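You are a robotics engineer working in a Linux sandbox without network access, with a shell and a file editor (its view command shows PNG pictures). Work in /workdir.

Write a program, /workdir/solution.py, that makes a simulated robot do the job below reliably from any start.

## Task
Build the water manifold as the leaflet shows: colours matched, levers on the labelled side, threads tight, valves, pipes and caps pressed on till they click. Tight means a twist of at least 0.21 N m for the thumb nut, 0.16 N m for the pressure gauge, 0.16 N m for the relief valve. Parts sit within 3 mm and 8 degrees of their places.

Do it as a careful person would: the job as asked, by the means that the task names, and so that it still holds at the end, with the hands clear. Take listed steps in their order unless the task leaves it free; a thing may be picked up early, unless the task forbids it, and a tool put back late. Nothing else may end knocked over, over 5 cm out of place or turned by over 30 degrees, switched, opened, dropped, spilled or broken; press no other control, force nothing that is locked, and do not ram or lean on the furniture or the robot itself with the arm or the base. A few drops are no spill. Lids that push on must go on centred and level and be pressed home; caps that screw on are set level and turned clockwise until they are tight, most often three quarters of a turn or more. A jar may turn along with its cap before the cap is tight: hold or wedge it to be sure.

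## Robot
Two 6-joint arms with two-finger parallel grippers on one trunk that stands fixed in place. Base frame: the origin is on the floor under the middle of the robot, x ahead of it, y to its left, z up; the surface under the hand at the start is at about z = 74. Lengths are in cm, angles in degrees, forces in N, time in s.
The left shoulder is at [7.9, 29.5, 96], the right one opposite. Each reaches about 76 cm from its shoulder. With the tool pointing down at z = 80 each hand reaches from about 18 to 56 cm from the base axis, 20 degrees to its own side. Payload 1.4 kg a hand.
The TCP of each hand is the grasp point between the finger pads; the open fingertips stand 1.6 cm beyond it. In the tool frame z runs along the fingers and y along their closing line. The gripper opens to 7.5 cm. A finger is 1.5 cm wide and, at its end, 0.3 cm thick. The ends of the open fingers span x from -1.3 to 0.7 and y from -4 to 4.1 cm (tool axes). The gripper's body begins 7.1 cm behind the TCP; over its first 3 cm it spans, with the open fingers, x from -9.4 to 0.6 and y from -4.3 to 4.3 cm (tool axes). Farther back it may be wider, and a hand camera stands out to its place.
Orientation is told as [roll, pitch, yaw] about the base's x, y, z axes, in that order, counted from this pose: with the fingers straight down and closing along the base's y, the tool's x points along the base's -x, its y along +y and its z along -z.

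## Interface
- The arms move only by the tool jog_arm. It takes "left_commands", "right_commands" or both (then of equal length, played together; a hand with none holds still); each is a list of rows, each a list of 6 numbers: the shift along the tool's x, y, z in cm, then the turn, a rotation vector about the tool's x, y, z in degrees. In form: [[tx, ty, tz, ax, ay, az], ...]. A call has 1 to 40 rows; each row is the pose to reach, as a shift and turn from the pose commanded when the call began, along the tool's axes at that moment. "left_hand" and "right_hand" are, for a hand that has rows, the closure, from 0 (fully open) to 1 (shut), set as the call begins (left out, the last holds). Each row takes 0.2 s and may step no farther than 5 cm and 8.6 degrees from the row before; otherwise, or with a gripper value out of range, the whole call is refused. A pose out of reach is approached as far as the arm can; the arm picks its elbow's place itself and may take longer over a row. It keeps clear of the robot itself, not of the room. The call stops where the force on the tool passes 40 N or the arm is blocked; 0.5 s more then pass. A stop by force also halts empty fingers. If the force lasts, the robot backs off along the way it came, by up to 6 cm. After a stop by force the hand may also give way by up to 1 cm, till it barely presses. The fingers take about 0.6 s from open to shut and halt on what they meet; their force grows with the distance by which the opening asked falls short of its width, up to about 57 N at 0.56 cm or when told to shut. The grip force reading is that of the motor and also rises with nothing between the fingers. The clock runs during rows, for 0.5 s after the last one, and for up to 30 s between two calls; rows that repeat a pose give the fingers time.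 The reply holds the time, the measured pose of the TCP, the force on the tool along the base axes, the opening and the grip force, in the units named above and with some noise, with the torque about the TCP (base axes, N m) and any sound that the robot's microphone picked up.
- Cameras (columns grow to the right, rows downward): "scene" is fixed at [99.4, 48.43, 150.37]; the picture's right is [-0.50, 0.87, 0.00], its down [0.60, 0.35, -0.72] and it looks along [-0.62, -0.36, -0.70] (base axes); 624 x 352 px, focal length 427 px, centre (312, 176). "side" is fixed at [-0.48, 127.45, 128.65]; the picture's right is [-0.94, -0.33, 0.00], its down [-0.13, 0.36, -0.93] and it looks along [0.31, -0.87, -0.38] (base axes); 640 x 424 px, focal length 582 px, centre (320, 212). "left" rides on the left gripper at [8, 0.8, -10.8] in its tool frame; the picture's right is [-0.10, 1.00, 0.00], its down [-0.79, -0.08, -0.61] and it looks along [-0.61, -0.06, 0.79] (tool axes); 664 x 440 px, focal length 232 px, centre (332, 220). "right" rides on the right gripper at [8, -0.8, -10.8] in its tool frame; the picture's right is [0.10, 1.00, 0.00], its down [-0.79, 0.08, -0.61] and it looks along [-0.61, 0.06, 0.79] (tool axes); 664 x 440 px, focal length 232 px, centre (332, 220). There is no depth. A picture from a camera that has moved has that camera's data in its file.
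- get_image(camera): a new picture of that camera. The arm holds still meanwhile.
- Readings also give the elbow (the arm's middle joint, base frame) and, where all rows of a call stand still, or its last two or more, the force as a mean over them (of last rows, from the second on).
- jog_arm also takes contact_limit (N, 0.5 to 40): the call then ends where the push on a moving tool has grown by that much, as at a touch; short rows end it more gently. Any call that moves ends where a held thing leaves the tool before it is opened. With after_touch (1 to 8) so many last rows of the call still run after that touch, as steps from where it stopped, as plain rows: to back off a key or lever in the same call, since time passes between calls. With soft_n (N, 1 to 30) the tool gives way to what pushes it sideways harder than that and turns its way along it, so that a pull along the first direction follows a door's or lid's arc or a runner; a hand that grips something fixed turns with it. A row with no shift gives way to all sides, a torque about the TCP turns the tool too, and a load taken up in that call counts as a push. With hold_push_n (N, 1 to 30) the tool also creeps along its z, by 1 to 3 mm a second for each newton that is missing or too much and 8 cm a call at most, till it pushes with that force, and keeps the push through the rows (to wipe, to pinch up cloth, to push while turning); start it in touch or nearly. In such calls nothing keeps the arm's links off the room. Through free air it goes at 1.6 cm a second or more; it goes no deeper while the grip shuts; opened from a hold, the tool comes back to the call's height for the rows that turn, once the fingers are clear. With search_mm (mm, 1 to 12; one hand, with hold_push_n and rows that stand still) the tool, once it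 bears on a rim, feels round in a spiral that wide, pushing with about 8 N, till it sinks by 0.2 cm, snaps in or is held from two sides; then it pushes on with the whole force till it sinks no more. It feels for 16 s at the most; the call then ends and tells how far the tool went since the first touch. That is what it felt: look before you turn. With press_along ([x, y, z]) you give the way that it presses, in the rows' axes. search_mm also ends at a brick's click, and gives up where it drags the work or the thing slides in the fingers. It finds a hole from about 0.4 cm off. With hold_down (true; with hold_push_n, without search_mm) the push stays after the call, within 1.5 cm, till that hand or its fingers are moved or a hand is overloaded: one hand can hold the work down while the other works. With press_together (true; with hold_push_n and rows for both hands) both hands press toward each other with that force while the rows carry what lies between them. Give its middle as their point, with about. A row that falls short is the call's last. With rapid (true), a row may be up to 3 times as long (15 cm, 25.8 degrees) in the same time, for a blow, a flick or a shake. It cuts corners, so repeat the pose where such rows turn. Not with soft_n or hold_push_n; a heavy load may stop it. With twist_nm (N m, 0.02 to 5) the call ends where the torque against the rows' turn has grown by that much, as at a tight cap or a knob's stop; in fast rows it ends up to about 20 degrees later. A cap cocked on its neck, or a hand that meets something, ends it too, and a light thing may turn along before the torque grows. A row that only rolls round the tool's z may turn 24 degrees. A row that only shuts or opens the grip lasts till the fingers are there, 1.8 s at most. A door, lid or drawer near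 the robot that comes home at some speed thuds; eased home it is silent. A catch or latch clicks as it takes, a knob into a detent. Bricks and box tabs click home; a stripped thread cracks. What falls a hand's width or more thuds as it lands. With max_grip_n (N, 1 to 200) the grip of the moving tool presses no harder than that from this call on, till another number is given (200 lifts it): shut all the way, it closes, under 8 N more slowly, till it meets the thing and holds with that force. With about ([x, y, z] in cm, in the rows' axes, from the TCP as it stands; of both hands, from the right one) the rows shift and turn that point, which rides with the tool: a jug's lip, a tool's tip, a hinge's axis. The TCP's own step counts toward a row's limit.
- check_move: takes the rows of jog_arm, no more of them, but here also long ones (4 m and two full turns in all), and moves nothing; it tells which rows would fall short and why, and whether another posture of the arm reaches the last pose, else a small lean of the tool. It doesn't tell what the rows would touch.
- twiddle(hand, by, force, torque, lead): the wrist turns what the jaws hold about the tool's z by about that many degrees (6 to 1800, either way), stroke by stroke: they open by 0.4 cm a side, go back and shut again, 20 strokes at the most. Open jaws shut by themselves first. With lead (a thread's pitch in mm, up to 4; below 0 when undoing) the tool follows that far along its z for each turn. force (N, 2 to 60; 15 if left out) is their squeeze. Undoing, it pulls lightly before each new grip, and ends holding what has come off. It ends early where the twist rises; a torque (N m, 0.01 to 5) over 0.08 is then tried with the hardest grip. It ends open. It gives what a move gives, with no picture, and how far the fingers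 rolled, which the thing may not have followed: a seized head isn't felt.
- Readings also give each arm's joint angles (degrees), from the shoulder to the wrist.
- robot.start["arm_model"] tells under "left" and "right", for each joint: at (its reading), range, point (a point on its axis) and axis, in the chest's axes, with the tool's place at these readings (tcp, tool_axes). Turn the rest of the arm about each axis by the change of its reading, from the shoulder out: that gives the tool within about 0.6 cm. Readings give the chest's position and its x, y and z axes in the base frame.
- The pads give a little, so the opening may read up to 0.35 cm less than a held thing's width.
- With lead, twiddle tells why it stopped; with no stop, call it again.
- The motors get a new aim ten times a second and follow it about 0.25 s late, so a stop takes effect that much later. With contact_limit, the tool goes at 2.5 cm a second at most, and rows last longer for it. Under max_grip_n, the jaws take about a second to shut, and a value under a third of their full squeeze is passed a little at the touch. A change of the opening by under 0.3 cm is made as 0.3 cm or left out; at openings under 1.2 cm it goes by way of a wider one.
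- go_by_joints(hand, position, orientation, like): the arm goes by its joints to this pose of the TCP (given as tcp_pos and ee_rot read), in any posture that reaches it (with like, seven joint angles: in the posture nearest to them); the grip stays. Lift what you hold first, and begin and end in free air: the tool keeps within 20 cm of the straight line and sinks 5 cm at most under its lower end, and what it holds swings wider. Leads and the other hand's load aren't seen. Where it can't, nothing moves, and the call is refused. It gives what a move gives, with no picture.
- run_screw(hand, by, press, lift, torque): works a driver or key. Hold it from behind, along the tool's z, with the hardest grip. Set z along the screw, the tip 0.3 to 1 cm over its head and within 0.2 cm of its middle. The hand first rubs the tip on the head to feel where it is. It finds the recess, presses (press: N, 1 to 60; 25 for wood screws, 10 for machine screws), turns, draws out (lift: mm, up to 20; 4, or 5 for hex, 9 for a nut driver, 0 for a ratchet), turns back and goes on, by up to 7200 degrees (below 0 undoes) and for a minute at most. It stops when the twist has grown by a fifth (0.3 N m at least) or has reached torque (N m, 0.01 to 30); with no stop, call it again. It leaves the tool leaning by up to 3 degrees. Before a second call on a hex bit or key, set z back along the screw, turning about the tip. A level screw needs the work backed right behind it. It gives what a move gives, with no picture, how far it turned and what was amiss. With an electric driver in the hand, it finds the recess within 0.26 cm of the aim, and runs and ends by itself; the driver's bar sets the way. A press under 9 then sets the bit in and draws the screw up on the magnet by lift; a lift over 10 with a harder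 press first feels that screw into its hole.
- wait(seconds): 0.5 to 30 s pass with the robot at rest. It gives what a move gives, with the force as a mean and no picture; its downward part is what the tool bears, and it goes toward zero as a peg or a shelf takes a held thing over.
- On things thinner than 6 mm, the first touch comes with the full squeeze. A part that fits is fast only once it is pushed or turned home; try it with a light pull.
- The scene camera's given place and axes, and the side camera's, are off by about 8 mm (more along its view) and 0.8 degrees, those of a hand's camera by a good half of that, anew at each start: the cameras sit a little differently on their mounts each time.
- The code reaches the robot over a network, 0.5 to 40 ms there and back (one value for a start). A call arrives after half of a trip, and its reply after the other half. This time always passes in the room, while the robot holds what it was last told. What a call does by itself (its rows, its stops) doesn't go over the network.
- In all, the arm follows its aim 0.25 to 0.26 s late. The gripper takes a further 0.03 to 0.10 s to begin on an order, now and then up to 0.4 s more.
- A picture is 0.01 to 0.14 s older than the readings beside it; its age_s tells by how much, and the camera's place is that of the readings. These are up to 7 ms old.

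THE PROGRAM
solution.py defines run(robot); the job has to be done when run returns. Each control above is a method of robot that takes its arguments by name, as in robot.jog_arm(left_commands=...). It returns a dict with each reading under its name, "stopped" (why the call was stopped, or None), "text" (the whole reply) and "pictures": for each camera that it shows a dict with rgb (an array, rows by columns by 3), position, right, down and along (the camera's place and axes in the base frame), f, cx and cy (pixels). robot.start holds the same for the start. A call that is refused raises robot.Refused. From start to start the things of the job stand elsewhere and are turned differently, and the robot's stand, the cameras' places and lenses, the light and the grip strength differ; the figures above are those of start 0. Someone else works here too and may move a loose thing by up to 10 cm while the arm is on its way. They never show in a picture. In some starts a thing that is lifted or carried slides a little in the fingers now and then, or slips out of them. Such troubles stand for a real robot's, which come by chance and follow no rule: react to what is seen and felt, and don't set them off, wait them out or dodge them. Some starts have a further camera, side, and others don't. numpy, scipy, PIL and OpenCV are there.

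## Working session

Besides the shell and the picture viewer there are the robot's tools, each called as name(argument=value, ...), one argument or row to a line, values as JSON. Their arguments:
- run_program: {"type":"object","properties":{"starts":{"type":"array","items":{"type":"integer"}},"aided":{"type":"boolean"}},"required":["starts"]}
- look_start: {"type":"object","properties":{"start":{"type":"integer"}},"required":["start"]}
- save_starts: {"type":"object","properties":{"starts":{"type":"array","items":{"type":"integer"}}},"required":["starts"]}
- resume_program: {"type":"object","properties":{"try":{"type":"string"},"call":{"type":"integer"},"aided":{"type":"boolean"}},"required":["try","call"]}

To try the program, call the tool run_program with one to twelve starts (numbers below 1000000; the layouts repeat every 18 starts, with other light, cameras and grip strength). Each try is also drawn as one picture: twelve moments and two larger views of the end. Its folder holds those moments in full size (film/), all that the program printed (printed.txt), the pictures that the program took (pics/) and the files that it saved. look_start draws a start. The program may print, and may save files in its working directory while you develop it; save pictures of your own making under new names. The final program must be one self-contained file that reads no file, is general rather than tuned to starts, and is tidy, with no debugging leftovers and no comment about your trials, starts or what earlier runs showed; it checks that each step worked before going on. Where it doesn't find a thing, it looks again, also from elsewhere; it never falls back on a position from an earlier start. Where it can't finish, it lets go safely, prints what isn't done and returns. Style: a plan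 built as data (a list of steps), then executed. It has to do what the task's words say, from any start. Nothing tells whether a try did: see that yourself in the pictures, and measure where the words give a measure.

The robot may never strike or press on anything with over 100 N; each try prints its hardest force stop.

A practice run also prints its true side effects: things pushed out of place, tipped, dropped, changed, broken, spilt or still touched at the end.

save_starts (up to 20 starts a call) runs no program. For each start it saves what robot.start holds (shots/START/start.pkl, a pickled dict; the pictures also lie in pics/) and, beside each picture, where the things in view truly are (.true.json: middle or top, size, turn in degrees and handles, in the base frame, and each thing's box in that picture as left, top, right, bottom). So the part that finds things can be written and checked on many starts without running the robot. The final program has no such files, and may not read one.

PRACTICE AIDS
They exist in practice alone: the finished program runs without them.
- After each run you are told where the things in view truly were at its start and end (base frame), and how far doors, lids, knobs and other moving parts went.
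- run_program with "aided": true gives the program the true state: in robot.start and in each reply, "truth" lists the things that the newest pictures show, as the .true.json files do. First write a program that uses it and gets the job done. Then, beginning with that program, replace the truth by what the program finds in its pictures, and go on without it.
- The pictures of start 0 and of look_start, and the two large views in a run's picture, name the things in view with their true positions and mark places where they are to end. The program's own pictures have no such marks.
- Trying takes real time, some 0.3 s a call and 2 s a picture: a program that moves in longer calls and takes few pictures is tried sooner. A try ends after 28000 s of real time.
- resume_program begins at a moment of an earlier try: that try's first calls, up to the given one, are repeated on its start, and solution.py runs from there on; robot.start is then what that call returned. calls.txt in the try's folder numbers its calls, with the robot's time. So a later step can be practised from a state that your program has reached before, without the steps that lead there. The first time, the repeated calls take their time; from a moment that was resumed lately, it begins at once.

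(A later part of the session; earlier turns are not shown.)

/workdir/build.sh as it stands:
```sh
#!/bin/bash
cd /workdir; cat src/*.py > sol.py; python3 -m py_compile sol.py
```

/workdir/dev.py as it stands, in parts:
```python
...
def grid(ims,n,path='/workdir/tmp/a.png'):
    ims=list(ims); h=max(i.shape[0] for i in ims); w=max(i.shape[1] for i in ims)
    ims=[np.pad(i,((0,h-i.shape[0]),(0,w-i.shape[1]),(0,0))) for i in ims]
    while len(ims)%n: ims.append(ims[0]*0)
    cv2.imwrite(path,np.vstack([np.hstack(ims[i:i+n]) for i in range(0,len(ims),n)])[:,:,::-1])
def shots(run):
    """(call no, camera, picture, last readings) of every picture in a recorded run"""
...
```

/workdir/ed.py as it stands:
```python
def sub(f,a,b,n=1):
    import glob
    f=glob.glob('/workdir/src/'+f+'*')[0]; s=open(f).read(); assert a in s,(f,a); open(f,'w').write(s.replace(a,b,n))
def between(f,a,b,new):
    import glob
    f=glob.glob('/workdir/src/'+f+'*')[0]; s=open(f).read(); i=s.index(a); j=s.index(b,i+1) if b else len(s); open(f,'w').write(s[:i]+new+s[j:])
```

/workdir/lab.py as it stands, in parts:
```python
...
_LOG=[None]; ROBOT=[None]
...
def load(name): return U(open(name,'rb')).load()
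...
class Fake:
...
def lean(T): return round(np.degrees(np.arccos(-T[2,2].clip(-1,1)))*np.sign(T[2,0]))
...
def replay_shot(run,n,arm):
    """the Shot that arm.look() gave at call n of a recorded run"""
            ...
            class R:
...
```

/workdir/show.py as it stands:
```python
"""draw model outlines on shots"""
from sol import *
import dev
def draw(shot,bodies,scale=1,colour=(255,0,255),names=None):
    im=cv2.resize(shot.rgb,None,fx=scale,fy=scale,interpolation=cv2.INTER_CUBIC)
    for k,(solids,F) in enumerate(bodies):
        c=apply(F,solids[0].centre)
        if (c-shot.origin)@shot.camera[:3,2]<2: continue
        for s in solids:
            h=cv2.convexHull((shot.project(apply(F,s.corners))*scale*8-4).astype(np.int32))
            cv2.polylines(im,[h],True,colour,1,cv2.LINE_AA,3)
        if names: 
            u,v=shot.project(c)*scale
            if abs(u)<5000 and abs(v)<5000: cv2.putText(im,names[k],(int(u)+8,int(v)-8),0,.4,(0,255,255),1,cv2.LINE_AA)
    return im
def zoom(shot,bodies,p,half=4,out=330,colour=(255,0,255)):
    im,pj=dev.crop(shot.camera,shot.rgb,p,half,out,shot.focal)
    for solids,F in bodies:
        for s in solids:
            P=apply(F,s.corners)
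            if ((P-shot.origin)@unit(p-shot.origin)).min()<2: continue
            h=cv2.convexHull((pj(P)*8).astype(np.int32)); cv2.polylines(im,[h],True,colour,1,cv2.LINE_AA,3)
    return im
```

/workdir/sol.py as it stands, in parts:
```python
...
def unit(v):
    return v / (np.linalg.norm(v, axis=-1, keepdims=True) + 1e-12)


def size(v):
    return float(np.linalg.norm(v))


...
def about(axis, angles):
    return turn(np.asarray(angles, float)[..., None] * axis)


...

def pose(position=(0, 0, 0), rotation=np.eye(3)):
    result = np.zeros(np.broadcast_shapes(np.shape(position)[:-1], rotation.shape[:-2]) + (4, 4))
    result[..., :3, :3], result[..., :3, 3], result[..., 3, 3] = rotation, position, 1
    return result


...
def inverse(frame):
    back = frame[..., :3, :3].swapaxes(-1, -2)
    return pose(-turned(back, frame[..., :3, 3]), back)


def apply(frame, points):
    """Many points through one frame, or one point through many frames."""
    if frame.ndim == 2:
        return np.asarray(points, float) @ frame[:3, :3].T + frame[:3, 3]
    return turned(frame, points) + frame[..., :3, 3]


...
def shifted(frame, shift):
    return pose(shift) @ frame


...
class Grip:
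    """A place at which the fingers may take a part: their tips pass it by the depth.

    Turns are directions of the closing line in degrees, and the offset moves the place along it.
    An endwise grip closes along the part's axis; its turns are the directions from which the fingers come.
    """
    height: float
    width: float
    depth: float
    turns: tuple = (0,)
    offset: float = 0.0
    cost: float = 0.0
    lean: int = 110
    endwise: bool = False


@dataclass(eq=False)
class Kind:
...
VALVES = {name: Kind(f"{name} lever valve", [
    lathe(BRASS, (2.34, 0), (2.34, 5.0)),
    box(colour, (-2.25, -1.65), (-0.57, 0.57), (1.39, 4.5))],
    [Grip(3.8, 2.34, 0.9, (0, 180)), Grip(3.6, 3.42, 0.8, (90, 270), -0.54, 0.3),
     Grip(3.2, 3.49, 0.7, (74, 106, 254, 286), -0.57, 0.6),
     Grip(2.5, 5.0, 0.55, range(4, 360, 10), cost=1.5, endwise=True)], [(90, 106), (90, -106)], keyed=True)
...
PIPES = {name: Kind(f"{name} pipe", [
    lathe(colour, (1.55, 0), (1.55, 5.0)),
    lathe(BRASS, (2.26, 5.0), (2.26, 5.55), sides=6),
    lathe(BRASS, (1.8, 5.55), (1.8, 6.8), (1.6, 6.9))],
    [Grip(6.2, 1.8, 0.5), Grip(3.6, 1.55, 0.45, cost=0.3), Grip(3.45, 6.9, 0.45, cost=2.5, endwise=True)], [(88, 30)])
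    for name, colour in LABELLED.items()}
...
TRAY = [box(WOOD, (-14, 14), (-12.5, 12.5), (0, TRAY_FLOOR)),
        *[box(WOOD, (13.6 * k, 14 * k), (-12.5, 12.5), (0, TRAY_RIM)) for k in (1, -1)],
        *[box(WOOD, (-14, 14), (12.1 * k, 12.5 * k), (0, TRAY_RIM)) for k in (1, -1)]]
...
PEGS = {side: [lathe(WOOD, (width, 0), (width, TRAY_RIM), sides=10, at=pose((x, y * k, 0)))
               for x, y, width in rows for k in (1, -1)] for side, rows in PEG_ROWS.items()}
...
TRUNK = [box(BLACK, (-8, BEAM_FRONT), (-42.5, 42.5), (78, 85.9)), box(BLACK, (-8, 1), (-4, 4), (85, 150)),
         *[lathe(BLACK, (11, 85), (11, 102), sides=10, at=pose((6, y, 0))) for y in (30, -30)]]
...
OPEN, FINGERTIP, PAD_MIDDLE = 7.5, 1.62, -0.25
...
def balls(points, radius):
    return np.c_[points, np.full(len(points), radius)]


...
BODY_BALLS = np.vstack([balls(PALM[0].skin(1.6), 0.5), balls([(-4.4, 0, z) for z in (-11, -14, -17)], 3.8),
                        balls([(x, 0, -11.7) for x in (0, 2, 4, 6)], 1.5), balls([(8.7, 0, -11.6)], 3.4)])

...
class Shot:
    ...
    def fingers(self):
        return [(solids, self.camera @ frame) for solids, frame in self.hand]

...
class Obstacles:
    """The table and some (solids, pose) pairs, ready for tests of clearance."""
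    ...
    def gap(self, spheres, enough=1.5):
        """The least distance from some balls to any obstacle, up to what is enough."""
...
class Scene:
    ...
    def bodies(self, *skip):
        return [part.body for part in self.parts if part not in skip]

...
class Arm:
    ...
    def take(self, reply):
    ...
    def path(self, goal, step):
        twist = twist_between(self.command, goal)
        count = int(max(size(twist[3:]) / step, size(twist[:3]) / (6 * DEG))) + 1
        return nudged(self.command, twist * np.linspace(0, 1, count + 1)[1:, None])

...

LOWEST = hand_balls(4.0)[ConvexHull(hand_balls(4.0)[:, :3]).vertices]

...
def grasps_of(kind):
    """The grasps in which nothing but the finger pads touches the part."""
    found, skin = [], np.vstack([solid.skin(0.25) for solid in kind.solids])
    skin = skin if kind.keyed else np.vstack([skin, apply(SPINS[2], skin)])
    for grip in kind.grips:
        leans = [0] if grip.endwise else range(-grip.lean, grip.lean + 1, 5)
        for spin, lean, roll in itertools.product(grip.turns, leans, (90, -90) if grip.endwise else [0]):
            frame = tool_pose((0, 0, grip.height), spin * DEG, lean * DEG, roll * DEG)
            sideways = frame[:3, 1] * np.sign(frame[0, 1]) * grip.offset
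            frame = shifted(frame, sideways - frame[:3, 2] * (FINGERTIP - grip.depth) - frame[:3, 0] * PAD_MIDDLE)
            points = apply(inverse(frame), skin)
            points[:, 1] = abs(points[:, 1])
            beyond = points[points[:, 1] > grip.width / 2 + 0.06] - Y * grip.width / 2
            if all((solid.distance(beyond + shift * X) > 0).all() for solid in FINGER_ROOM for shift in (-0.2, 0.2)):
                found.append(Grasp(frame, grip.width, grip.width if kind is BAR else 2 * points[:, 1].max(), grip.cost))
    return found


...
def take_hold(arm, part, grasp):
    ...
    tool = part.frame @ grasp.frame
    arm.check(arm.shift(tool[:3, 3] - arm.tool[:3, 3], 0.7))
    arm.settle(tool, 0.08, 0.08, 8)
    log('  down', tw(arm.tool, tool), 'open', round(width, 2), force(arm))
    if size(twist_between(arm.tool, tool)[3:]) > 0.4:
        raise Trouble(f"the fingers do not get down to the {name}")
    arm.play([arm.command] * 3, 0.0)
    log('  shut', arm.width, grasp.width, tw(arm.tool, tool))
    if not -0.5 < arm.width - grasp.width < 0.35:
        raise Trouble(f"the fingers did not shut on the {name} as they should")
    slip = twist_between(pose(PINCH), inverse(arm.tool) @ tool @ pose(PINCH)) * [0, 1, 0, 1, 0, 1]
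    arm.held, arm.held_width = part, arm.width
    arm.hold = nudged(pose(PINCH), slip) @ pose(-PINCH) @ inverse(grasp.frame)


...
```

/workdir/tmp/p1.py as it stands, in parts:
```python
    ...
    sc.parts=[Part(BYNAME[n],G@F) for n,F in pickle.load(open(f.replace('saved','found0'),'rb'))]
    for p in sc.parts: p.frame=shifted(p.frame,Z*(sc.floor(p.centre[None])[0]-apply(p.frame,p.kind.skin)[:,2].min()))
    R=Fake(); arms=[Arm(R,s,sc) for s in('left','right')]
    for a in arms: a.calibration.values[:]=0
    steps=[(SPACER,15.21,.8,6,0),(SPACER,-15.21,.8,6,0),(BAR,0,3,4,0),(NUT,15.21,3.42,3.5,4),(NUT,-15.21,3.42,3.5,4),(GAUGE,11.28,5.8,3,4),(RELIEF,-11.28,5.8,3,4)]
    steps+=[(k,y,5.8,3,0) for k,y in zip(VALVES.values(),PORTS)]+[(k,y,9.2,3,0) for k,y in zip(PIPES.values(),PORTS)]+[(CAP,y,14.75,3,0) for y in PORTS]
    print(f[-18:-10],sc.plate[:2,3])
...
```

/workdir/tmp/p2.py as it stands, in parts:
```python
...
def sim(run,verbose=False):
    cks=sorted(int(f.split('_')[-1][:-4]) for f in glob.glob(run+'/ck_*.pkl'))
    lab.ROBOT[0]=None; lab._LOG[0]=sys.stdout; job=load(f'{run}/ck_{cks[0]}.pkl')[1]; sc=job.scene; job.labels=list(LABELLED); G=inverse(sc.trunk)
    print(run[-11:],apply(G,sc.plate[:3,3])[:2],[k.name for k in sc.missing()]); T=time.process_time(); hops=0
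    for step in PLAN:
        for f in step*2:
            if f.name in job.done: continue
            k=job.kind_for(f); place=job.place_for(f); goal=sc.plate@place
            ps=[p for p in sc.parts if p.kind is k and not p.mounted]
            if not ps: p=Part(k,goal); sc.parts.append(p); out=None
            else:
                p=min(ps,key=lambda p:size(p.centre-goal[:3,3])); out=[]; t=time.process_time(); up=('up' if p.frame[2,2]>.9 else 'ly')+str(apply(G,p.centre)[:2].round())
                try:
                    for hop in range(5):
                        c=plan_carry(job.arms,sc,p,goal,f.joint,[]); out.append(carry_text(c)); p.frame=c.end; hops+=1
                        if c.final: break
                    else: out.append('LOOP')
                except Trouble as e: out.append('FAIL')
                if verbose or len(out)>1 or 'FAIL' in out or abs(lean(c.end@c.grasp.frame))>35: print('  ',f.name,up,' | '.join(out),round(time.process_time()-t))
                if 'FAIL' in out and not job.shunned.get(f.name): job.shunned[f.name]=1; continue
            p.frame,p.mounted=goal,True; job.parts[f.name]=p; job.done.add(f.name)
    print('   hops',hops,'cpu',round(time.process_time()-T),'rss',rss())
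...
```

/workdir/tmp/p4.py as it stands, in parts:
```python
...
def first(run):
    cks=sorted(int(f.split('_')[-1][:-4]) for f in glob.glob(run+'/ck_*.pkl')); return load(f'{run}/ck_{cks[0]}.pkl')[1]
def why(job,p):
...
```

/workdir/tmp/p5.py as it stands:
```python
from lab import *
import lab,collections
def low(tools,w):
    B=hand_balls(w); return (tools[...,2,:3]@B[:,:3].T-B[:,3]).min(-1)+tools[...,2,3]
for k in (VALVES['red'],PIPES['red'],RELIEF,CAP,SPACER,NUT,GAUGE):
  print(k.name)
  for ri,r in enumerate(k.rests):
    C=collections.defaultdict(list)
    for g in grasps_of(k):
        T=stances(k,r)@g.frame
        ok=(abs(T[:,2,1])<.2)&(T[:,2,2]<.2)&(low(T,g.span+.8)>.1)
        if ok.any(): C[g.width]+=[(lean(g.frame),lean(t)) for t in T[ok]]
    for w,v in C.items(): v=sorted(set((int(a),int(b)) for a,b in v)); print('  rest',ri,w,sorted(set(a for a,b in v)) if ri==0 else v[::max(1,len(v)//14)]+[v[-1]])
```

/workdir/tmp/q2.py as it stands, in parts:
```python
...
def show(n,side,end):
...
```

View /workdir/tmp/a.png

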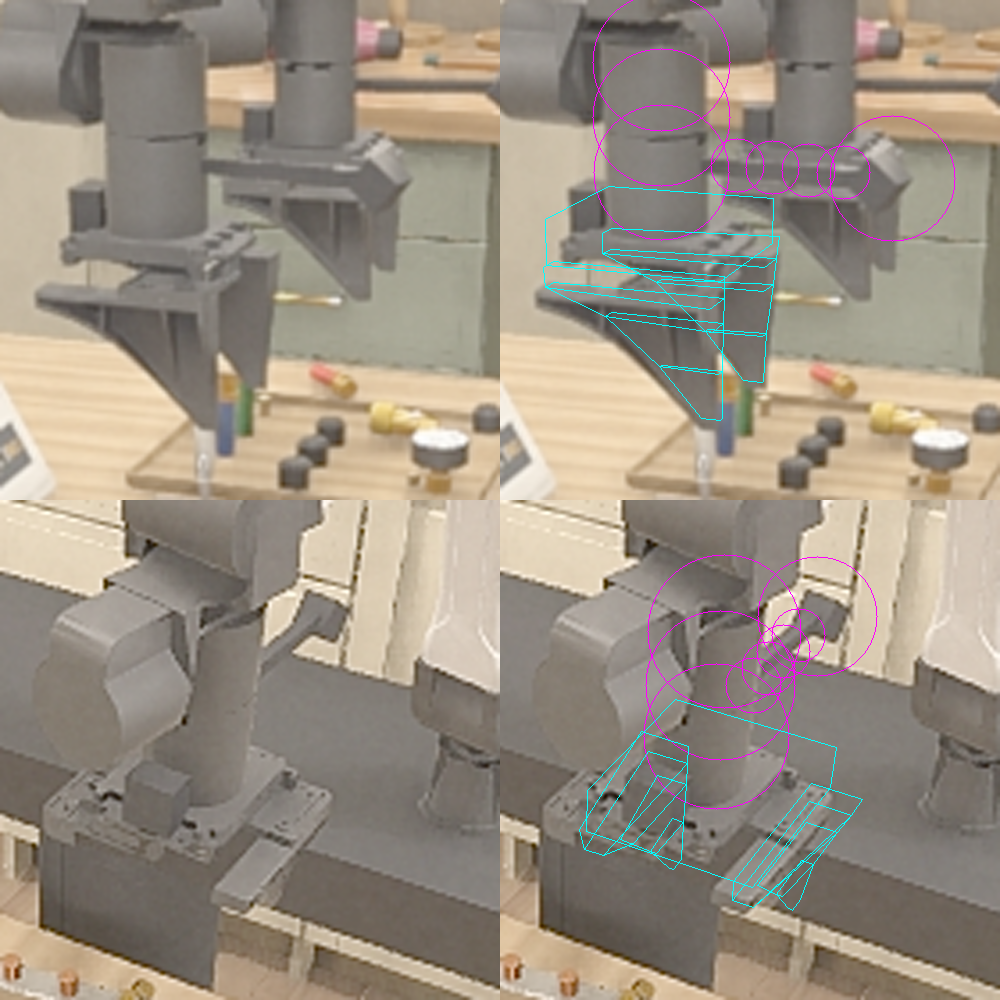

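```bash
cd /workdir; grep -h "carry\|TROUBLE\|!!" runs/026_start36/dbg.txt | cut -c1-170; ls runs | tail -12; grep -h "carry\|TROUBLE\|!!" runs/027*/dbg.txt | cut -c1-170
```

```text
[120]  carry spacer sleeve [37.07 54.05 75.1 ] 1.0 l w2.17 -5>-5
[160]  carry spacer sleeve [31.66 53.88 75.13] 1.0 l w2.17 -30>-30
[205]  carry manifold bar [30.07  3.88 76.16] 1.0 l w5.97 -5>-5
[247]  carry thumb nut [27.64 38.17 75.16] 1.0 l w2.72 -15>-15
[355]    !! left stopped in row 10 (left hand): the torque grew by the amount asked; the commanded pose is now the measured one  [ 2.4 -0.7  0.2]
[364]  carry thumb nut [29.34 47.32 75.07] 1.0 l w2.72 0>0 stop[30.  5.]u
[401]  carry thumb nut [30.18  4.51 74.8 ] 1.0 r w2.72 -15>-15
[496]    !! right stopped in row 15 (right hand): the torque grew by the amount asked; the commanded pose is now the measured one  [-0.6 -1.   0.9]
[504] TROUBLE thumb nut at the far end the thumb nut is not home yet
[504]  carry thumb nut [46.34 -9.58 78.72] 1.0 r w2.72 -15>-15
[522] TROUBLE thumb nut at the far end the fingers did not shut on the thumb nut as they should
[522]  carry thumb nut [46.54 -9.48 78.62] 1.0 r w2.72 5>5
[576]    !! right stopped in row 18 (right hand): the torque grew by the amount asked; the commanded pose is now the measured one  [-1.3 -0.6 -2. ]
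[584]    !! right stopped in row 14 (right hand): the torque grew by the amount asked; the commanded pose is now the measured one  [ 0.2  0.4 -0.9]
[605]    !! right stopped in row 14 (right hand): the torque grew by the amount asked; the commanded pose is now the measured one  [-1.3  0.1 -0.1]
[629]  carry pressure gauge [ 31.15 -21.96  77.07] 1.0 l w4.55 -30>-30
[698]    !! left stopped in row 5 (left hand): the torque grew by the amount asked; the commanded pose is now the measured one  [-0.4  0.3 -1.6]
[708]  carry relief valve [ 37.36 -33.87  75.87] 0.11 r w2.75 9>-75
[836]    !! right stopped in row 20 (right hand): the torque grew by the amount asked; the commanded pose is now the measured one  [-2.1 -3.5  1. ]
[853]  carry blue lever valve [53.84 41.61 75.26] 0.0 l w5.0 -20>-20 stop[37. -6.]
[889]  carry blue lever valve [35.32 -4.09 75.17] 0.0 r w3.49 35>-55
[927]    !! right stopped in row 2 (right hand): the arm was blocked; the commanded pose is now the measured one  [-1.  -1.8  2.3]
[932] TROUBLE valve 1 the blue lever valve is not home yet
[932]  carry red lever valve [40.59 44.27 75.71] -0.0 l w5.0 0>0 stop[33. -9.]
[963]  carry red lever valve [32.23 -7.44 75.17] 0.0 r w3.49 35>-55
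[1009]    !! right stopped in row 1 (right hand): the arm was blocked (hand on something outside); the commanded pose is now the measured one  [-0.6 -0.3 -0.7]
[1009] TROUBLE valve 2 the right arm was stopped: stopped in row 1 (right hand): the arm was blocked (hand on something outside); the commanded pose is now the measured o
[1026]  carry white lever valve [46.64 29.7  77.05] 1.0 l w2.34 -20>-20
[1082]  carry green lever valve [42.18 39.87 75.73] -0.0 l w3.49 -5>-5 stop[33. -9.]
[1115]  carry green lever valve [32.32 -7.19 75.17] 0.0 r w3.49 35>-55 stop[35.  5.]u
[1149]  carry green lever valve [35.89  5.91 76.5 ] 1.0 r w2.34 -15>-15
[1228]  carry blue lever valve [45.43 12.18 82.92] 1.0 l w3.42 -10>-10
[1267]  carry red lever valve [35.08 14.71 76.68] 1.0 l w2.34 -15>-15
[1332]  carry blue pipe [ 50.1  -23.92  77.82] 1.0 r w1.55 -45>-45
[1346] TROUBLE pipe 1 the fingers did not shut on the blue pipe as they should
[1348]  carry red pipe [ 47.96 -45.99  74.88] 0.03 r w1.8 -33>55
[1400]    !! right stopped in row 1 (right hand): the arm was blocked; the commanded pose is now the measured one  [-1.3  0.2  1.3]
[1408] TROUBLE pipe 2 the red pipe is not home yet
[1408]  carry white pipe [ 49.74 -18.24  77.95] 1.0 r w1.8 -20>-20
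[1467]  carry green pipe [ 50.35 -29.42  77.81] 1.0 r w1.8 -20>-20
[1522]  carry blue pipe [ 50.1  -23.84  77.84] 1.0 r w1.55 -45>-45
[1575]    !! right stopped in row 1 (right hand): the arm was blocked; the commanded pose is now the measured one  [-0.1 -0.7  1.1]
[1580] TROUBLE pipe 1 the blue pipe is not home yet
[1582]  carry red pipe [45.68  7.64 86.95] 1.0 l w1.8 -20>-20
[1619]  carry blue pipe [45.46 12.18 86.98] 1.0 l w1.8 -15>-15
[1650]  carry test cap [ 42.26 -18.69  75.56] 1.0 r w2.66 -35>-35
[1701]    !! right stopped in row 1 (right hand): the arm was blocked; the commanded pose is now the measured one heard: snap [-1.4  0.3  3. ]
[1706]  carry test cap [ 42.66 -24.32  75.52] 1.0 r w2.66 -30>-30
[1769]  carry test cap [ 42.98 -29.82  75.46] 1.0 r w2.66 -25>-25
[1826]  carry test cap [ 31.23 -38.37  75.34] 1.0 r w2.66 -15>-15
025_start39
025_start40
025_start41
026_sol.py
026_sol_final.py
026_start36
026_start37
026_start39
027_start13
027_start14
027_start15
027_start4
[31]    !! left stopped in row 1 (left hand): the arm was blocked (hand on something outside); the commanded pose is now the measured one  [-1.   1.3  7.2]
[58]    !! left stopped in row 4 (left hand): the arm was blocked (hand on something outside); the commanded pose is now the measured one  [-2.6  1.2  8.6]
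[104]    !! left stopped in row 1 (left hand): the arm was blocked (hand on something outside); the commanded pose is now the measured one  [-2.   0.8  7.7]
[122]    !! left stopped in row 5 (left hand): the arm was blocked (hand on something outside); the commanded pose is now the measured one  [-1.3  1.6  7.7]
[149]    !! left stopped in row 2 (left hand): the arm was blocked (hand on something outside); the commanded pose is now the measured one  [-1.5  0.2  7.7]
[27]    !! left stopped in row 1 (left hand): the arm was blocked (hand on something outside); the commanded pose is now the measured one  [ 1.6 -0.1  1.8]
[48]    !! left stopped in row 4 (left hand): the arm was blocked (hand on something outside); the commanded pose is now the measured one  [ 0.1 -0.3  1.4]
[81]    !! left stopped in row 1 (left hand): the arm was blocked (hand on something outside); the commanded pose is now the measured one  [1.4 0.1 0.3]
[95]    !! left stopped in row 8 (left hand): the arm was blocked (hand on something outside); the commanded pose is now the measured one  [0.  0.5 0.8]
[115]    !! left stopped in row 2 (left hand): the arm was blocked (hand on something outside); the commanded pose is now the measured one  [ 2.  -1.3  1.4]
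[21]    !! left stopped in row 1 (left hand): the arm was blocked (hand on something outside); the commanded pose is now the measured one  [ 1.4 -0.8 -1.4]
[36]    !! left stopped in row 4 (left hand): the arm was blocked (hand on something outside); the commanded pose is now the measured one  [ 1.3 -1.2 -0.2]
[59]    !! left stopped in row 1 (left hand): the arm was blocked (hand on something outside); the commanded pose is now the measured one  [ 0.6 -0.1 -0.3]
[71]    !! left stopped in row 8 (left hand): the arm was blocked (hand on something outside); the commanded pose is now the measured one  [ 1.3 -0.7  1.1]
[87]    !! left stopped in row 2 (left hand): the arm was blocked (hand on something outside); the commanded pose is now the measured one  [ 3.2 -1.1 -0.1]
```

```bash
cd /workdir; sed -n '/^\[963\]/,/^\[1026\]/p' runs/026_start36/dbg.txt | cut -c1-190 | tail -22; cat > tmp/h2.py <<'E'
from lab import *
import lab,rec
run='runs/026_start36'; job=load(run+'/ck_932.pkl')[1]; arm=job.arms[1]; sc=job.scene
L={x[0]:x for x in rec.load(run)}
lab._LOG[0]=sys.stdout
for n in (1003,1006,1008,1009):
    r=L[n][3]
    if 'right_tcp_pos' not in r: continue
    arm.take(r); T=arm.tool
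    cam=apply(T,(8.7,0,-11.6))
    print(n,lean(T),'cam',cam,{p.kind.name:round(Obstacles([p.body]).gap(np.array([[*cam,0]]),9),1) for p in sc.parts if p.mounted}, 'trunk',Obstacles([(TRUNK,sc.trunk)]).gap(np.array([[*cam,0]]),9))
E
./py tmp/h2.py
```

```text
[963]  carry red lever valve [32.23 -7.44 75.17] 0.0 r w3.49 35>-55
[967]   track red lever valve 0.81 0.75 [-0.01  0.01 -0.29  0.   -0.49  0.1 ]
[967]   rivals [0.54 0.52 0.87 0.78 0.54 0.52 0.54 0.52]
[972]   track red lever valve 0.91 0.73 [-0.    0.    0.08  0.    0.04 -0.05]
[976]   down [-0.   -0.17 -0.04 -0.03  0.06  0.08] open 6.1 F[ 0. -1. -0.]
[977]   shut 3.46 3.49 [ 0.18 -0.07  0.16  0.02 -0.02  0.05]
[981]   held 106 0.69 [ 4.59  0.15  2.72  0.17 -0.04 -0.07] | other 115 [ 4.06  0.35  2.33  0.18 -0.04 -0.08] 3.46
[984]   held 85 0.52 [ 2.14  0.24  1.61  0.02  0.01 -0.1 ] | other 79 [ 4.05  0.25  2.53 -0.06 -0.02  0.16] 3.46
[984]   mount 413 680 [ 0.15 -0.21  0.42  0.04  0.04  0.02]
[1001]   held 99 0.61 [ 0.27 -0.1   0.07 -0.   -0.01  0.08] | other 72 [-0.27 -0.26 -0.26  0.19 -0.01  0.17] 3.46
[1001]   mount 275 438 [ 0.05  0.28  0.33  0.25 -0.29  0.39]
[1009]    !! right stopped in row 1 (right hand): the arm was blocked (hand on something outside); the commanded pose is now the measured one  [-0.6 -0.3 -0.7]
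[1009] TROUBLE valve 2 the right arm was stopped: stopped in row 1 (right hand): the arm was blocked (hand on something outside); the commanded pose is now the measured one
[1013]   held 96 0.58 [ 0.64 -0.07  0.45 -0.03 -0.01  0.03] | other 92 [ 0.64  4.29  0.16  0.1  -0.02 -0.09] 3.46
[1018]     step [0. 0.] [-0.04 -0.54 -0.1   0.08  0.02  0.88] push -0.02 F[-1. -2. -0.] T(-11.6 9.6 0.6 t1 y-135)
[1019]     step [0. 0.] [-0.1  -0.44 -0.01 -0.   -0.    0.65] push 0.05 F[-1. -2.  0.] T(-11.7 9.6 0.4 t0 y-135)
[1020]     step [0. 0.] [-0.1  -0.44 -0.01 -0.01 -0.01  0.3 ] push -0.05 F[-0. -1.  0.] T(-11.7 9.6 0.1 t0 y-135)
[1021]     step [0. 0.] [ 0.24 -0.64  0.03  0.08  0.16  0.22] push 0.22 F[-4. -5.  3.] T(-11.6 9.8 0.0 t1 y-135)
[1022]     step [0. 0.] [ 0.67 -0.9   0.01  0.18  0.32  0.24] push 0.54 F[0. 0. 1.] T(-11.5 9.9 0.0 t1 y-135)
[1023]     sink [ 0.9  -0.9   0.18  0.24  0.52  0.21] push 0.47 F[-2. -3.  3.] T(-11.4 10.1 0.0 t1 y-135)
[1026] checkpoint == valve 3 real 3358 cpu 45 sim 1637.8
1003 -55 cam [43.46 -7.29 85.37] {'manifold bar': np.float64(4.8), 'pressure gauge': 9, 'blue lever valve': 9, 'relief valve': np.float64(1.8), 'spacer sleeve': 9, 'thumb nut': np.float64(6.3)} trunk 9
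1006 -55 cam [43.7  -7.35 85.67] {'manifold bar': np.float64(4.9), 'pressure gauge': 9, 'blue lever valve': 9, 'relief valve': np.float64(1.7), 'spacer sleeve': 9, 'thumb nut': np.float64(6.6)} trunk 9
1008 -55 cam [43.88 -7.33 85.72] {'manifold bar': np.float64(4.8), 'pressure gauge': 9, 'blue lever valve': 9, 'relief valve': np.float64(1.5), 'spacer sleeve': 9, 'thumb nut': np.float64(6.7)} trunk 9
1009 -54 cam [42.99 -7.76 85.5 ] {'manifold bar': np.float64(5.4), 'pressure gauge': 9, 'blue lever valve': 9, 'relief valve': np.float64(2.5), 'spacer sleeve': 9, 'thumb nut': np.float64(6.4)} trunk 9
```

```bash
cd /workdir; ./py - <<'E'
from ed import *
sub('25','''    An endwise grip closes along the part's axis; its turns are the directions from which the fingers come.
''','''    An endwise grip closes along the part's axis; its turns are the directions from which the fingers come.
    What stands out beside the place by no more than the bulge may come between the fingers.
''')
sub('25','''    endwise: bool = False

''','''    endwise: bool = False
    bulge: float = 0.06

''')
sub('25','Grip(3.2, 3.49, 0.7,','Grip(3.6, 3.49, 0.7,')
sub('25','''[Grip(6.2, 1.8, 0.5), Grip(3.6, 1.55, 0.45, cost=0.3), Grip(3.45, 6.9, 0.45, cost=2.5, endwise=True)], [(88, 30)])''',
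'''[Grip(6.25, 1.8, 0.5, bulge=0.25), Grip(3.2, 1.55, 0.45, cost=0.6), Grip(3.45, 6.9, 0.45, cost=2.5, endwise=True)],
    [(88, 30)])''')
sub('25','balls([(8.7, 0, -11.6)], 3.4)','balls([(8.7, 0, -11.6)], 3.0)')
sub('70','''            points = apply(inverse(frame), skin)
''','''            if abs(lean) > 40:
                inward = unit(frame[:3, 2] * [1, 1, 0])
                frame = shifted(frame, -inward * max((apply(frame, TIP_CORNERS) @ inward).max() - grip.depth - 0.1, 0))
            points = apply(inverse(frame), skin)
''')
sub('70','grip.width / 2 + 0.06]','grip.width / 2 + grip.bulge]')
sub('70','''LOWEST = hand_balls''','''TIP_CORNERS = np.array([(0.65, 0, FINGERTIP), (-0.72, 0, FINGERTIP)])
LOWEST = hand_balls''')
sub('80','if not -0.5 < arm.width - grasp.width < 0.35:','if abs(arm.width - grasp.width) > 0.5:')
E
./build.sh; ./py tmp/p5.py | head -12
./py - <<'E'
import re
s=open('/workdir/tmp/p2.py').read()
s=s.replace("    print(run[-11:]","""    for p in sc.parts:
        if p.kind in VALVES.values() and p.frame[2,2]<.5 and p.frame[2,0]<0:
            r=p.kind.rests[1 if p.frame[2,1]>0 else 2]; R=about(Z,math.atan2(p.frame[1,2],p.frame[0,2])-math.atan2(r[1,2],r[0,2]))@r[:3,:3]
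            p.frame=pose(p.centre-R@p.kind.middle,R)
    print(run[-11:]""")
open('/workdir/tmp/p2.py','w').write(s)
E
time ./py tmp/p2.py '026_start*' '025_start*' 2>&1 | tail -70
```

```text
red lever valve
  rest 0 2.34 [-55, -50, -45, -40, -35, -30, -25, -20, -15, -10, -5, 0, 5, 10, 15, 20, 25, 30, 35, 40, 45, 50]
  rest 0 3.42 [-55, -50, -45, -40, -35, -30, -25, -20, -15, -10, -5, 0, 5, 10, 15, 20, 25, 30, 35, 40, 45, 50]
  rest 0 3.49 [-55, -50, -45, -40, -35, -30, -25, -20, -15, -10, -5, 0, 5, 10, 15, 20, 25, 30, 35, 40, 45, 50]
  rest 1 3.49 [(-110, -20), (-105, -15), (-100, -10), (-95, -5), (-90, 0), (-85, 5), (-80, 10), (-75, 15), (-70, 20), (-65, 25), (-60, 30), (-55, 35), (45, -45), (50, -40), (55, -35), (60, -30), (65, -25), (70, -20), (75, -15), (80, -10), (85, -5), (90, 0), (95, 5), (100, 10), (105, 15), (110, 20), (110, 20)]
  rest 1 5.0 [(0, -40), (0, -30), (0, -20), (0, -10), (0, 0), (0, 10), (0, 20), (0, 30), (0, 30)]
  rest 2 3.49 [(-110, -20), (-105, -15), (-100, -10), (-95, -5), (-90, 0), (-85, 5), (-80, 10), (-75, 15), (-70, 20), (-65, 25), (-60, 30), (-55, 35), (45, -45), (50, -40), (55, -35), (60, -30), (65, -25), (70, -20), (75, -15), (80, -10), (85, -5), (90, 0), (95, 5), (100, 10), (105, 15), (110, 20), (110, 20)]
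  rest 2 5.0 [(0, -42), (0, -38), (0, -32), (0, -28), (0, -22), (0, -18), (0, -12), (0, -8), (0, -2), (0, 2), (0, 8), (0, 12), (0, 18), (0, 22), (0, 28), (0, 32), (0, 38), (0, 38)]
red pipe
  rest 0 1.8 [-65, -60, -55, -50, -45, -40, -35, -30, -25, -20, -15, -10, -5, 0, 5, 10, 15, 20, 25, 30, 35, 40, 45, 50, 55, 60, 65]
  rest 0 1.55 [45]
  rest 1 1.8 [(-110, -22), (-105, -17), (-100, -12), (-95, -7), (-90, -2), (-85, 3), (-80, 8), (-75, 13), (-70, 18), (-65, 23), (-60, 28), (-55, 33), (-50, 38), (45, -43), (50, -38), (55, -33), (60, -28), (65, -23), (70, -18), (75, -13), (80, -8), (85, -3), (90, 2), (95, 7), (100, 12), (105, 17), (110, 22), (110, 22)]
   pipe 2 ly[ 44. -48.] r w1.8 -43>45 1
   cap 1 up[ 40. -20.] r w2.66 0>0 stop[32. -7.]u | l w2.66 -15>-15 1
   hops 29 cpu 31 rss 130
026_start37 [34.16 -0.95] []
   pressure gauge up[ 19. -24.] r w4.55 15>15 stop[25. -3.]u | l w4.55 0>0 2
   relief valve ly[ 21. -35.] r w5.58 16>-16 stop[27.  4.] | r w2.75 -44>40 stop[ 28. -16.]u | r w2.75 0>0 6
   valve 2 ly[35. 36.] l w3.49 -10>-10 stop[ 28. -19.] | l w3.49 -45>45 stop[30. 29.]u | l w2.34 0>0 7
   valve 4 ly[48. 38.] l w3.49 35>-55 stop[ 28. -16.]u | r w3.49 0>0 4
   pipe 2 ly[ 34. -49.] r w1.8 -43>45 1
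   hops 25 cpu 23 rss 130
026_start39 [36.03 -5.74] []
   thumb nut at the far end up[28. 34.] l w2.72 0>0 stop[24. -6.]u | r w2.72 10>10 2
   valve 1 ly[47. 28.] l w3.49 -5>-5 stop[26. 10.] | r w3.49 -45>45 stop[21. -9.]u | l w2.34 -5>-5 9
   pipe 2 ly[ 24. -54.] r w1.8 38>-50 1
   hops 22 cpu 15 rss 130
025_start36 [44.25  3.62] ['manifold bar', 'spacer sleeve', 'thumb nut', 'pressure gauge', 'relief valve', 'test cap', 'blue lever valve', 'red lever valve', 'white lever valve', 'green lever valve', 'blue pipe', 'red pipe', 'white pipe', 'green pipe']
   hops 0 cpu 0 rss 130
025_start37 [34.21 -1.  ] []
   pressure gauge up[ 19. -24.] r w4.55 15>15 stop[25. -3.]u | l w4.55 0>0 2
   relief valve ly[ 20. -35.] r w5.58 16>31 stop[ 23. -13.] | l w2.75 -39>45 stop[24.  6.]u | r w2.75 -5>-5 7
   valve 2 ly[35. 36.] l w3.49 0>0 stop[ 28. -10.] | l w3.49 -45>45 stop[30. 29.]u | l w2.34 0>0 6
   valve 4 ly[47. 38.] l w3.49 15>15 stop[ 28. -10.] | l w3.49 -45>45 stop[30. 29.]u | l w2.34 -15>-15 9
   pipe 2 ly[ 34. -49.] r w1.8 -43>45 1
   hops 26 cpu 29 rss 130
025_start38 [44.95 10.23] []
   relief valve ly[ 33. -24.] r w2.75 29>-55 stop[30.  8.]u | r w2.75 -20>-20 1
   valve 1 ly[42. 51.] l w3.49 -15>-15 stop[34. 19.] | r w3.49 -45>45 stop[30. -6.]u | l w3.42 0>0 6
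   valve 2 ly[50. 47.] l w3.49 0>0 stop[37. -3.] | l w3.49 -45>45 stop[35. 23.]u | l w2.34 -10>-10 6
[0]   plan failed: start [0 0] goal [103  54] stops 432 checked 21
   valve 3 ly[58. 42.] FAIL 3
   valve 4 ly[41. 45.] l w3.49 -45>45 stop[34. 17.]u | l w2.34 -15>-15 3
[0]   plan failed: start [0 0] goal [103  54] stops 432 checked 21
   valve 3 ly[58. 42.] FAIL 3
   pipe 1 up[ 49. -19.] l w1.8 -45>-45 1
   pipe 2 ly[ 36. -33.] r w6.9 2>2 stop[31. 11.] | l w1.8 38>-50 3
   cap 2 up[ 45. -28.] r w2.66 0>0 stop[30. -8.]u | l w2.66 -15>-15 1
   hops 26 cpu 30 rss 130
025_start39 [36.1  -5.68] []
   thumb nut at the far end up[28. 34.] l w2.72 0>0 stop[24. -6.]u | r w2.72 10>10 2
   valve 1 ly[47. 28.] l w3.49 -20>-20 stop[ 24. -18.] | l w3.49 -45>45 stop[31. 28.]u | l w3.42 -5>-5 6
   pipe 2 ly[ 23. -54.] r w1.8 38>-50 1
   hops 22 cpu 12 rss 130
025_start40 [35.24 -0.37] []
   pressure gauge up[ 21. -30.] r w4.55 10>10 stop[26. -2.]u | l w4.55 0>0 2
   relief valve ly[ 27. -40.] r w2.75 6>6 stop[28. -4.] | r w2.75 -39>45 stop[ 38. -37.]u | r w2.75 0>0 2
   valve 1 ly[48. 32.] l w5.0 12>12 stop[31. 32.] | l w3.49 -45>45 stop[29. 30.]u | l w3.42 0>0 7
   valve 2 ly[45. 43.] l w5.0 -8>-8 stop[30. 32.] | r w3.49 -45>45 stop[ 38. -37.]u | r w2.34 -5>-5 8
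[0]   plan failed: start [0 0] goal [75 95] stops 432 checked 55
   valve 3 ly[46. 24.] FAIL 3
   valve 4 ly[40. 32.] l w3.49 -45>45 stop[29. 30.]u | l w2.34 -15>-15 4
[0]   plan failed: start [0 0] goal [75 95] stops 432 checked 56
   valve 3 ly[46. 24.] FAIL 3
   pipe 2 ly[ 29. -52.] r w1.8 33>-55 1
   pipe 4 ly[ 42. -38.] r w1.55 -38>50 2
   hops 26 cpu 36 rss 130
025_start41 [36.    8.86] []
   relief valve ly[ 25. -28.] r w5.58 6>16 stop[21. 11.] | l w2.75 39>-45 stop[25. -5.]u | r w2.75 -5>-5 4
   valve 1 ly[41. 42.] l w3.49 -20>-20 stop[24. 13.] | r w3.49 -45>45 stop[25. -5.]u | l w3.42 0>0 6
   valve 2 ly[46. 53.] l w5.0 -8>-8 stop[26.  3.] | l w3.49 -45>45 stop[24. 19.]u | l w3.42 -15>-15 9
[0]   plan failed: start [0 0] goal [106  67] stops 324 checked 118
   valve 3 ly[47. 40.] FAIL 3
   valve 4 ly[35. 46.] l w3.49 -45>45 stop[24. 19.]u | l w3.42 -15>-15 3
[0]   plan failed: start [0 0] goal [106  67] stops 324 checked 119
   valve 3 ly[47. 40.] FAIL 3
   pipe 2 ly[ 30. -40.] r w1.8 28>-60 1
[0]   plan failed: start [0 0] goal [332 296] stops 114 checked 122
   pipe 4 ly[ 46. -28.] FAIL 1
[0]   plan failed: start [0 0] goal [332 296] stops 114 checked 122
   pipe 4 ly[ 46. -28.] FAIL 1
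   hops 24 cpu 36 rss 130
real	3m35.915s
user	3m32.072s
sys	0m0.117s
```

```bash
cd /workdir; cat > tmp/p3.py <<'E'
import sys; sys.path.insert(0,'/workdir/tmp')
from p4 import *
import show,dev
def fix(sc):
    for p in sc.parts:
        if p.kind in VALVES.values() and p.frame[2,2]<.5 and p.frame[2,0]<0:
            r=p.kind.rests[1 if p.frame[2,1]>0 else 2]; R=about(Z,math.atan2(p.frame[1,2],p.frame[0,2])-math.atan2(r[1,2],r[0,2]))@r[:3,:3]
            p.frame=pose(p.centre-R@p.kind.middle,R)
lab._LOG[0]=sys.stdout
ims=[]
for run,k in [('025_start38',VALVES['white']),('025_start40',VALVES['white']),('025_start41',VALVES['white']),('025_start41',PIPES['green'])]:
    job=first('runs/'+run); sc=job.scene; fix(sc); p=[p for p in sc.parts if p.kind is k][0]
    why(job,p); S=[]
    print('   tray', {s:apply(inverse(f),p.centre) for s,f in sc.trays.items()}, 'axis',p.frame[:3,2])
    for m,c,pic,l in dev.shots('runs/'+run):
        if m>62: arm=[a for a in job.arms if a.side==c][0]; S.append((size(np.array(pic['position'])-p.centre-12*Z),m,arm))
    d,m,arm=min(S,key=lambda s:s[0]); sh,t=replay_shot('runs/'+run,m,arm)
    ims.append(show.zoom(sh,sc.bodies()+[(TRAY+PEGS[k],f) for k,f in sc.trays.items()],p.centre,8,450))
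dev.grid(ims,2)
E
./py tmp/p3.py
```

```text
white lever valve rel [14.52 30.95  1.21] zrow [0.28 0.96 0.  ] rests [array([0., 0., 1.]), array([0.28, 0.96, 0.  ]), array([ 0.28, -0.96,  0.  ])]
   {('left', 3.49, ('leaflet',)): 1, ('left', 5.0, ('leaflet',)): 3}
   tray {1: array([19.9 , -1.47,  1.21]), -1: array([18.51, 63.91,  1.21])} axis [ 0.86 -0.51  0.  ]
white lever valve rel [11.4  24.5   1.27] zrow [ 0.28 -0.96  0.  ] rests [array([0., 0., 1.]), array([0.28, 0.96, 0.  ]), array([ 0.28, -0.96,  0.  ])]
   {('left', 3.49, ('leaflet',)): 11, ('left', 5.0, ('leaflet',)): 6}
   tray {1: array([16.64, -7.52,  1.27]), -1: array([16.8 , 57.11,  1.27])} axis [ 0.44 -0.9   0.  ]
white lever valve rel [11.03 30.99  1.08] zrow [ 0.28 -0.96  0.  ] rests [array([0., 0., 1.]), array([0.28, 0.96, 0.  ]), array([ 0.28, -0.96,  0.  ])]
   {('left', 3.49, ('tray1', 'pegs1', 'blue lever valve')): 1, ('left', 3.49, ('tray1',)): 3, ('left', 3.49, ('leaflet', 'tray1')): 8, ('left', 5.0, ('leaflet', 'tray1')): 10, ('left', 5.0, ('tray1', 'blue lever valve')): 3, ('left', 5.0, ('tray1', 'red lever valve', 'blue lever valve')): 1}
   tray {1: array([16.4 , -1.46,  1.08]), -1: array([16.41, 63.8 ,  1.08])} axis [-0.96 -0.28  0.  ]
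green pipe rel [  9.84 -37.19   0.94] zrow [-0.87  0.5   0.03] rests [array([0., 0., 1.]), array([-0.87,  0.5 ,  0.03])]
   {('right', 1.8, ('tray-1',)): 23, ('right', 1.8, ('leaflet', 'tray-1', 'blue pipe')): 3, ('right', 1.55, ('tray-1',)): 13, ('right', 1.55, ('leaflet', 'tray-1')): 1, ('right', 1.55, ('leaflet', 'tray-1', 'blue pipe')): 4, ('right', 6.9, ('tray-1',)): 3}
   tray {1: array([ 15.21, -69.63,   0.94]), -1: array([15.22, -4.38,  0.94])} axis [ 0.07 -1.    0.03]
```

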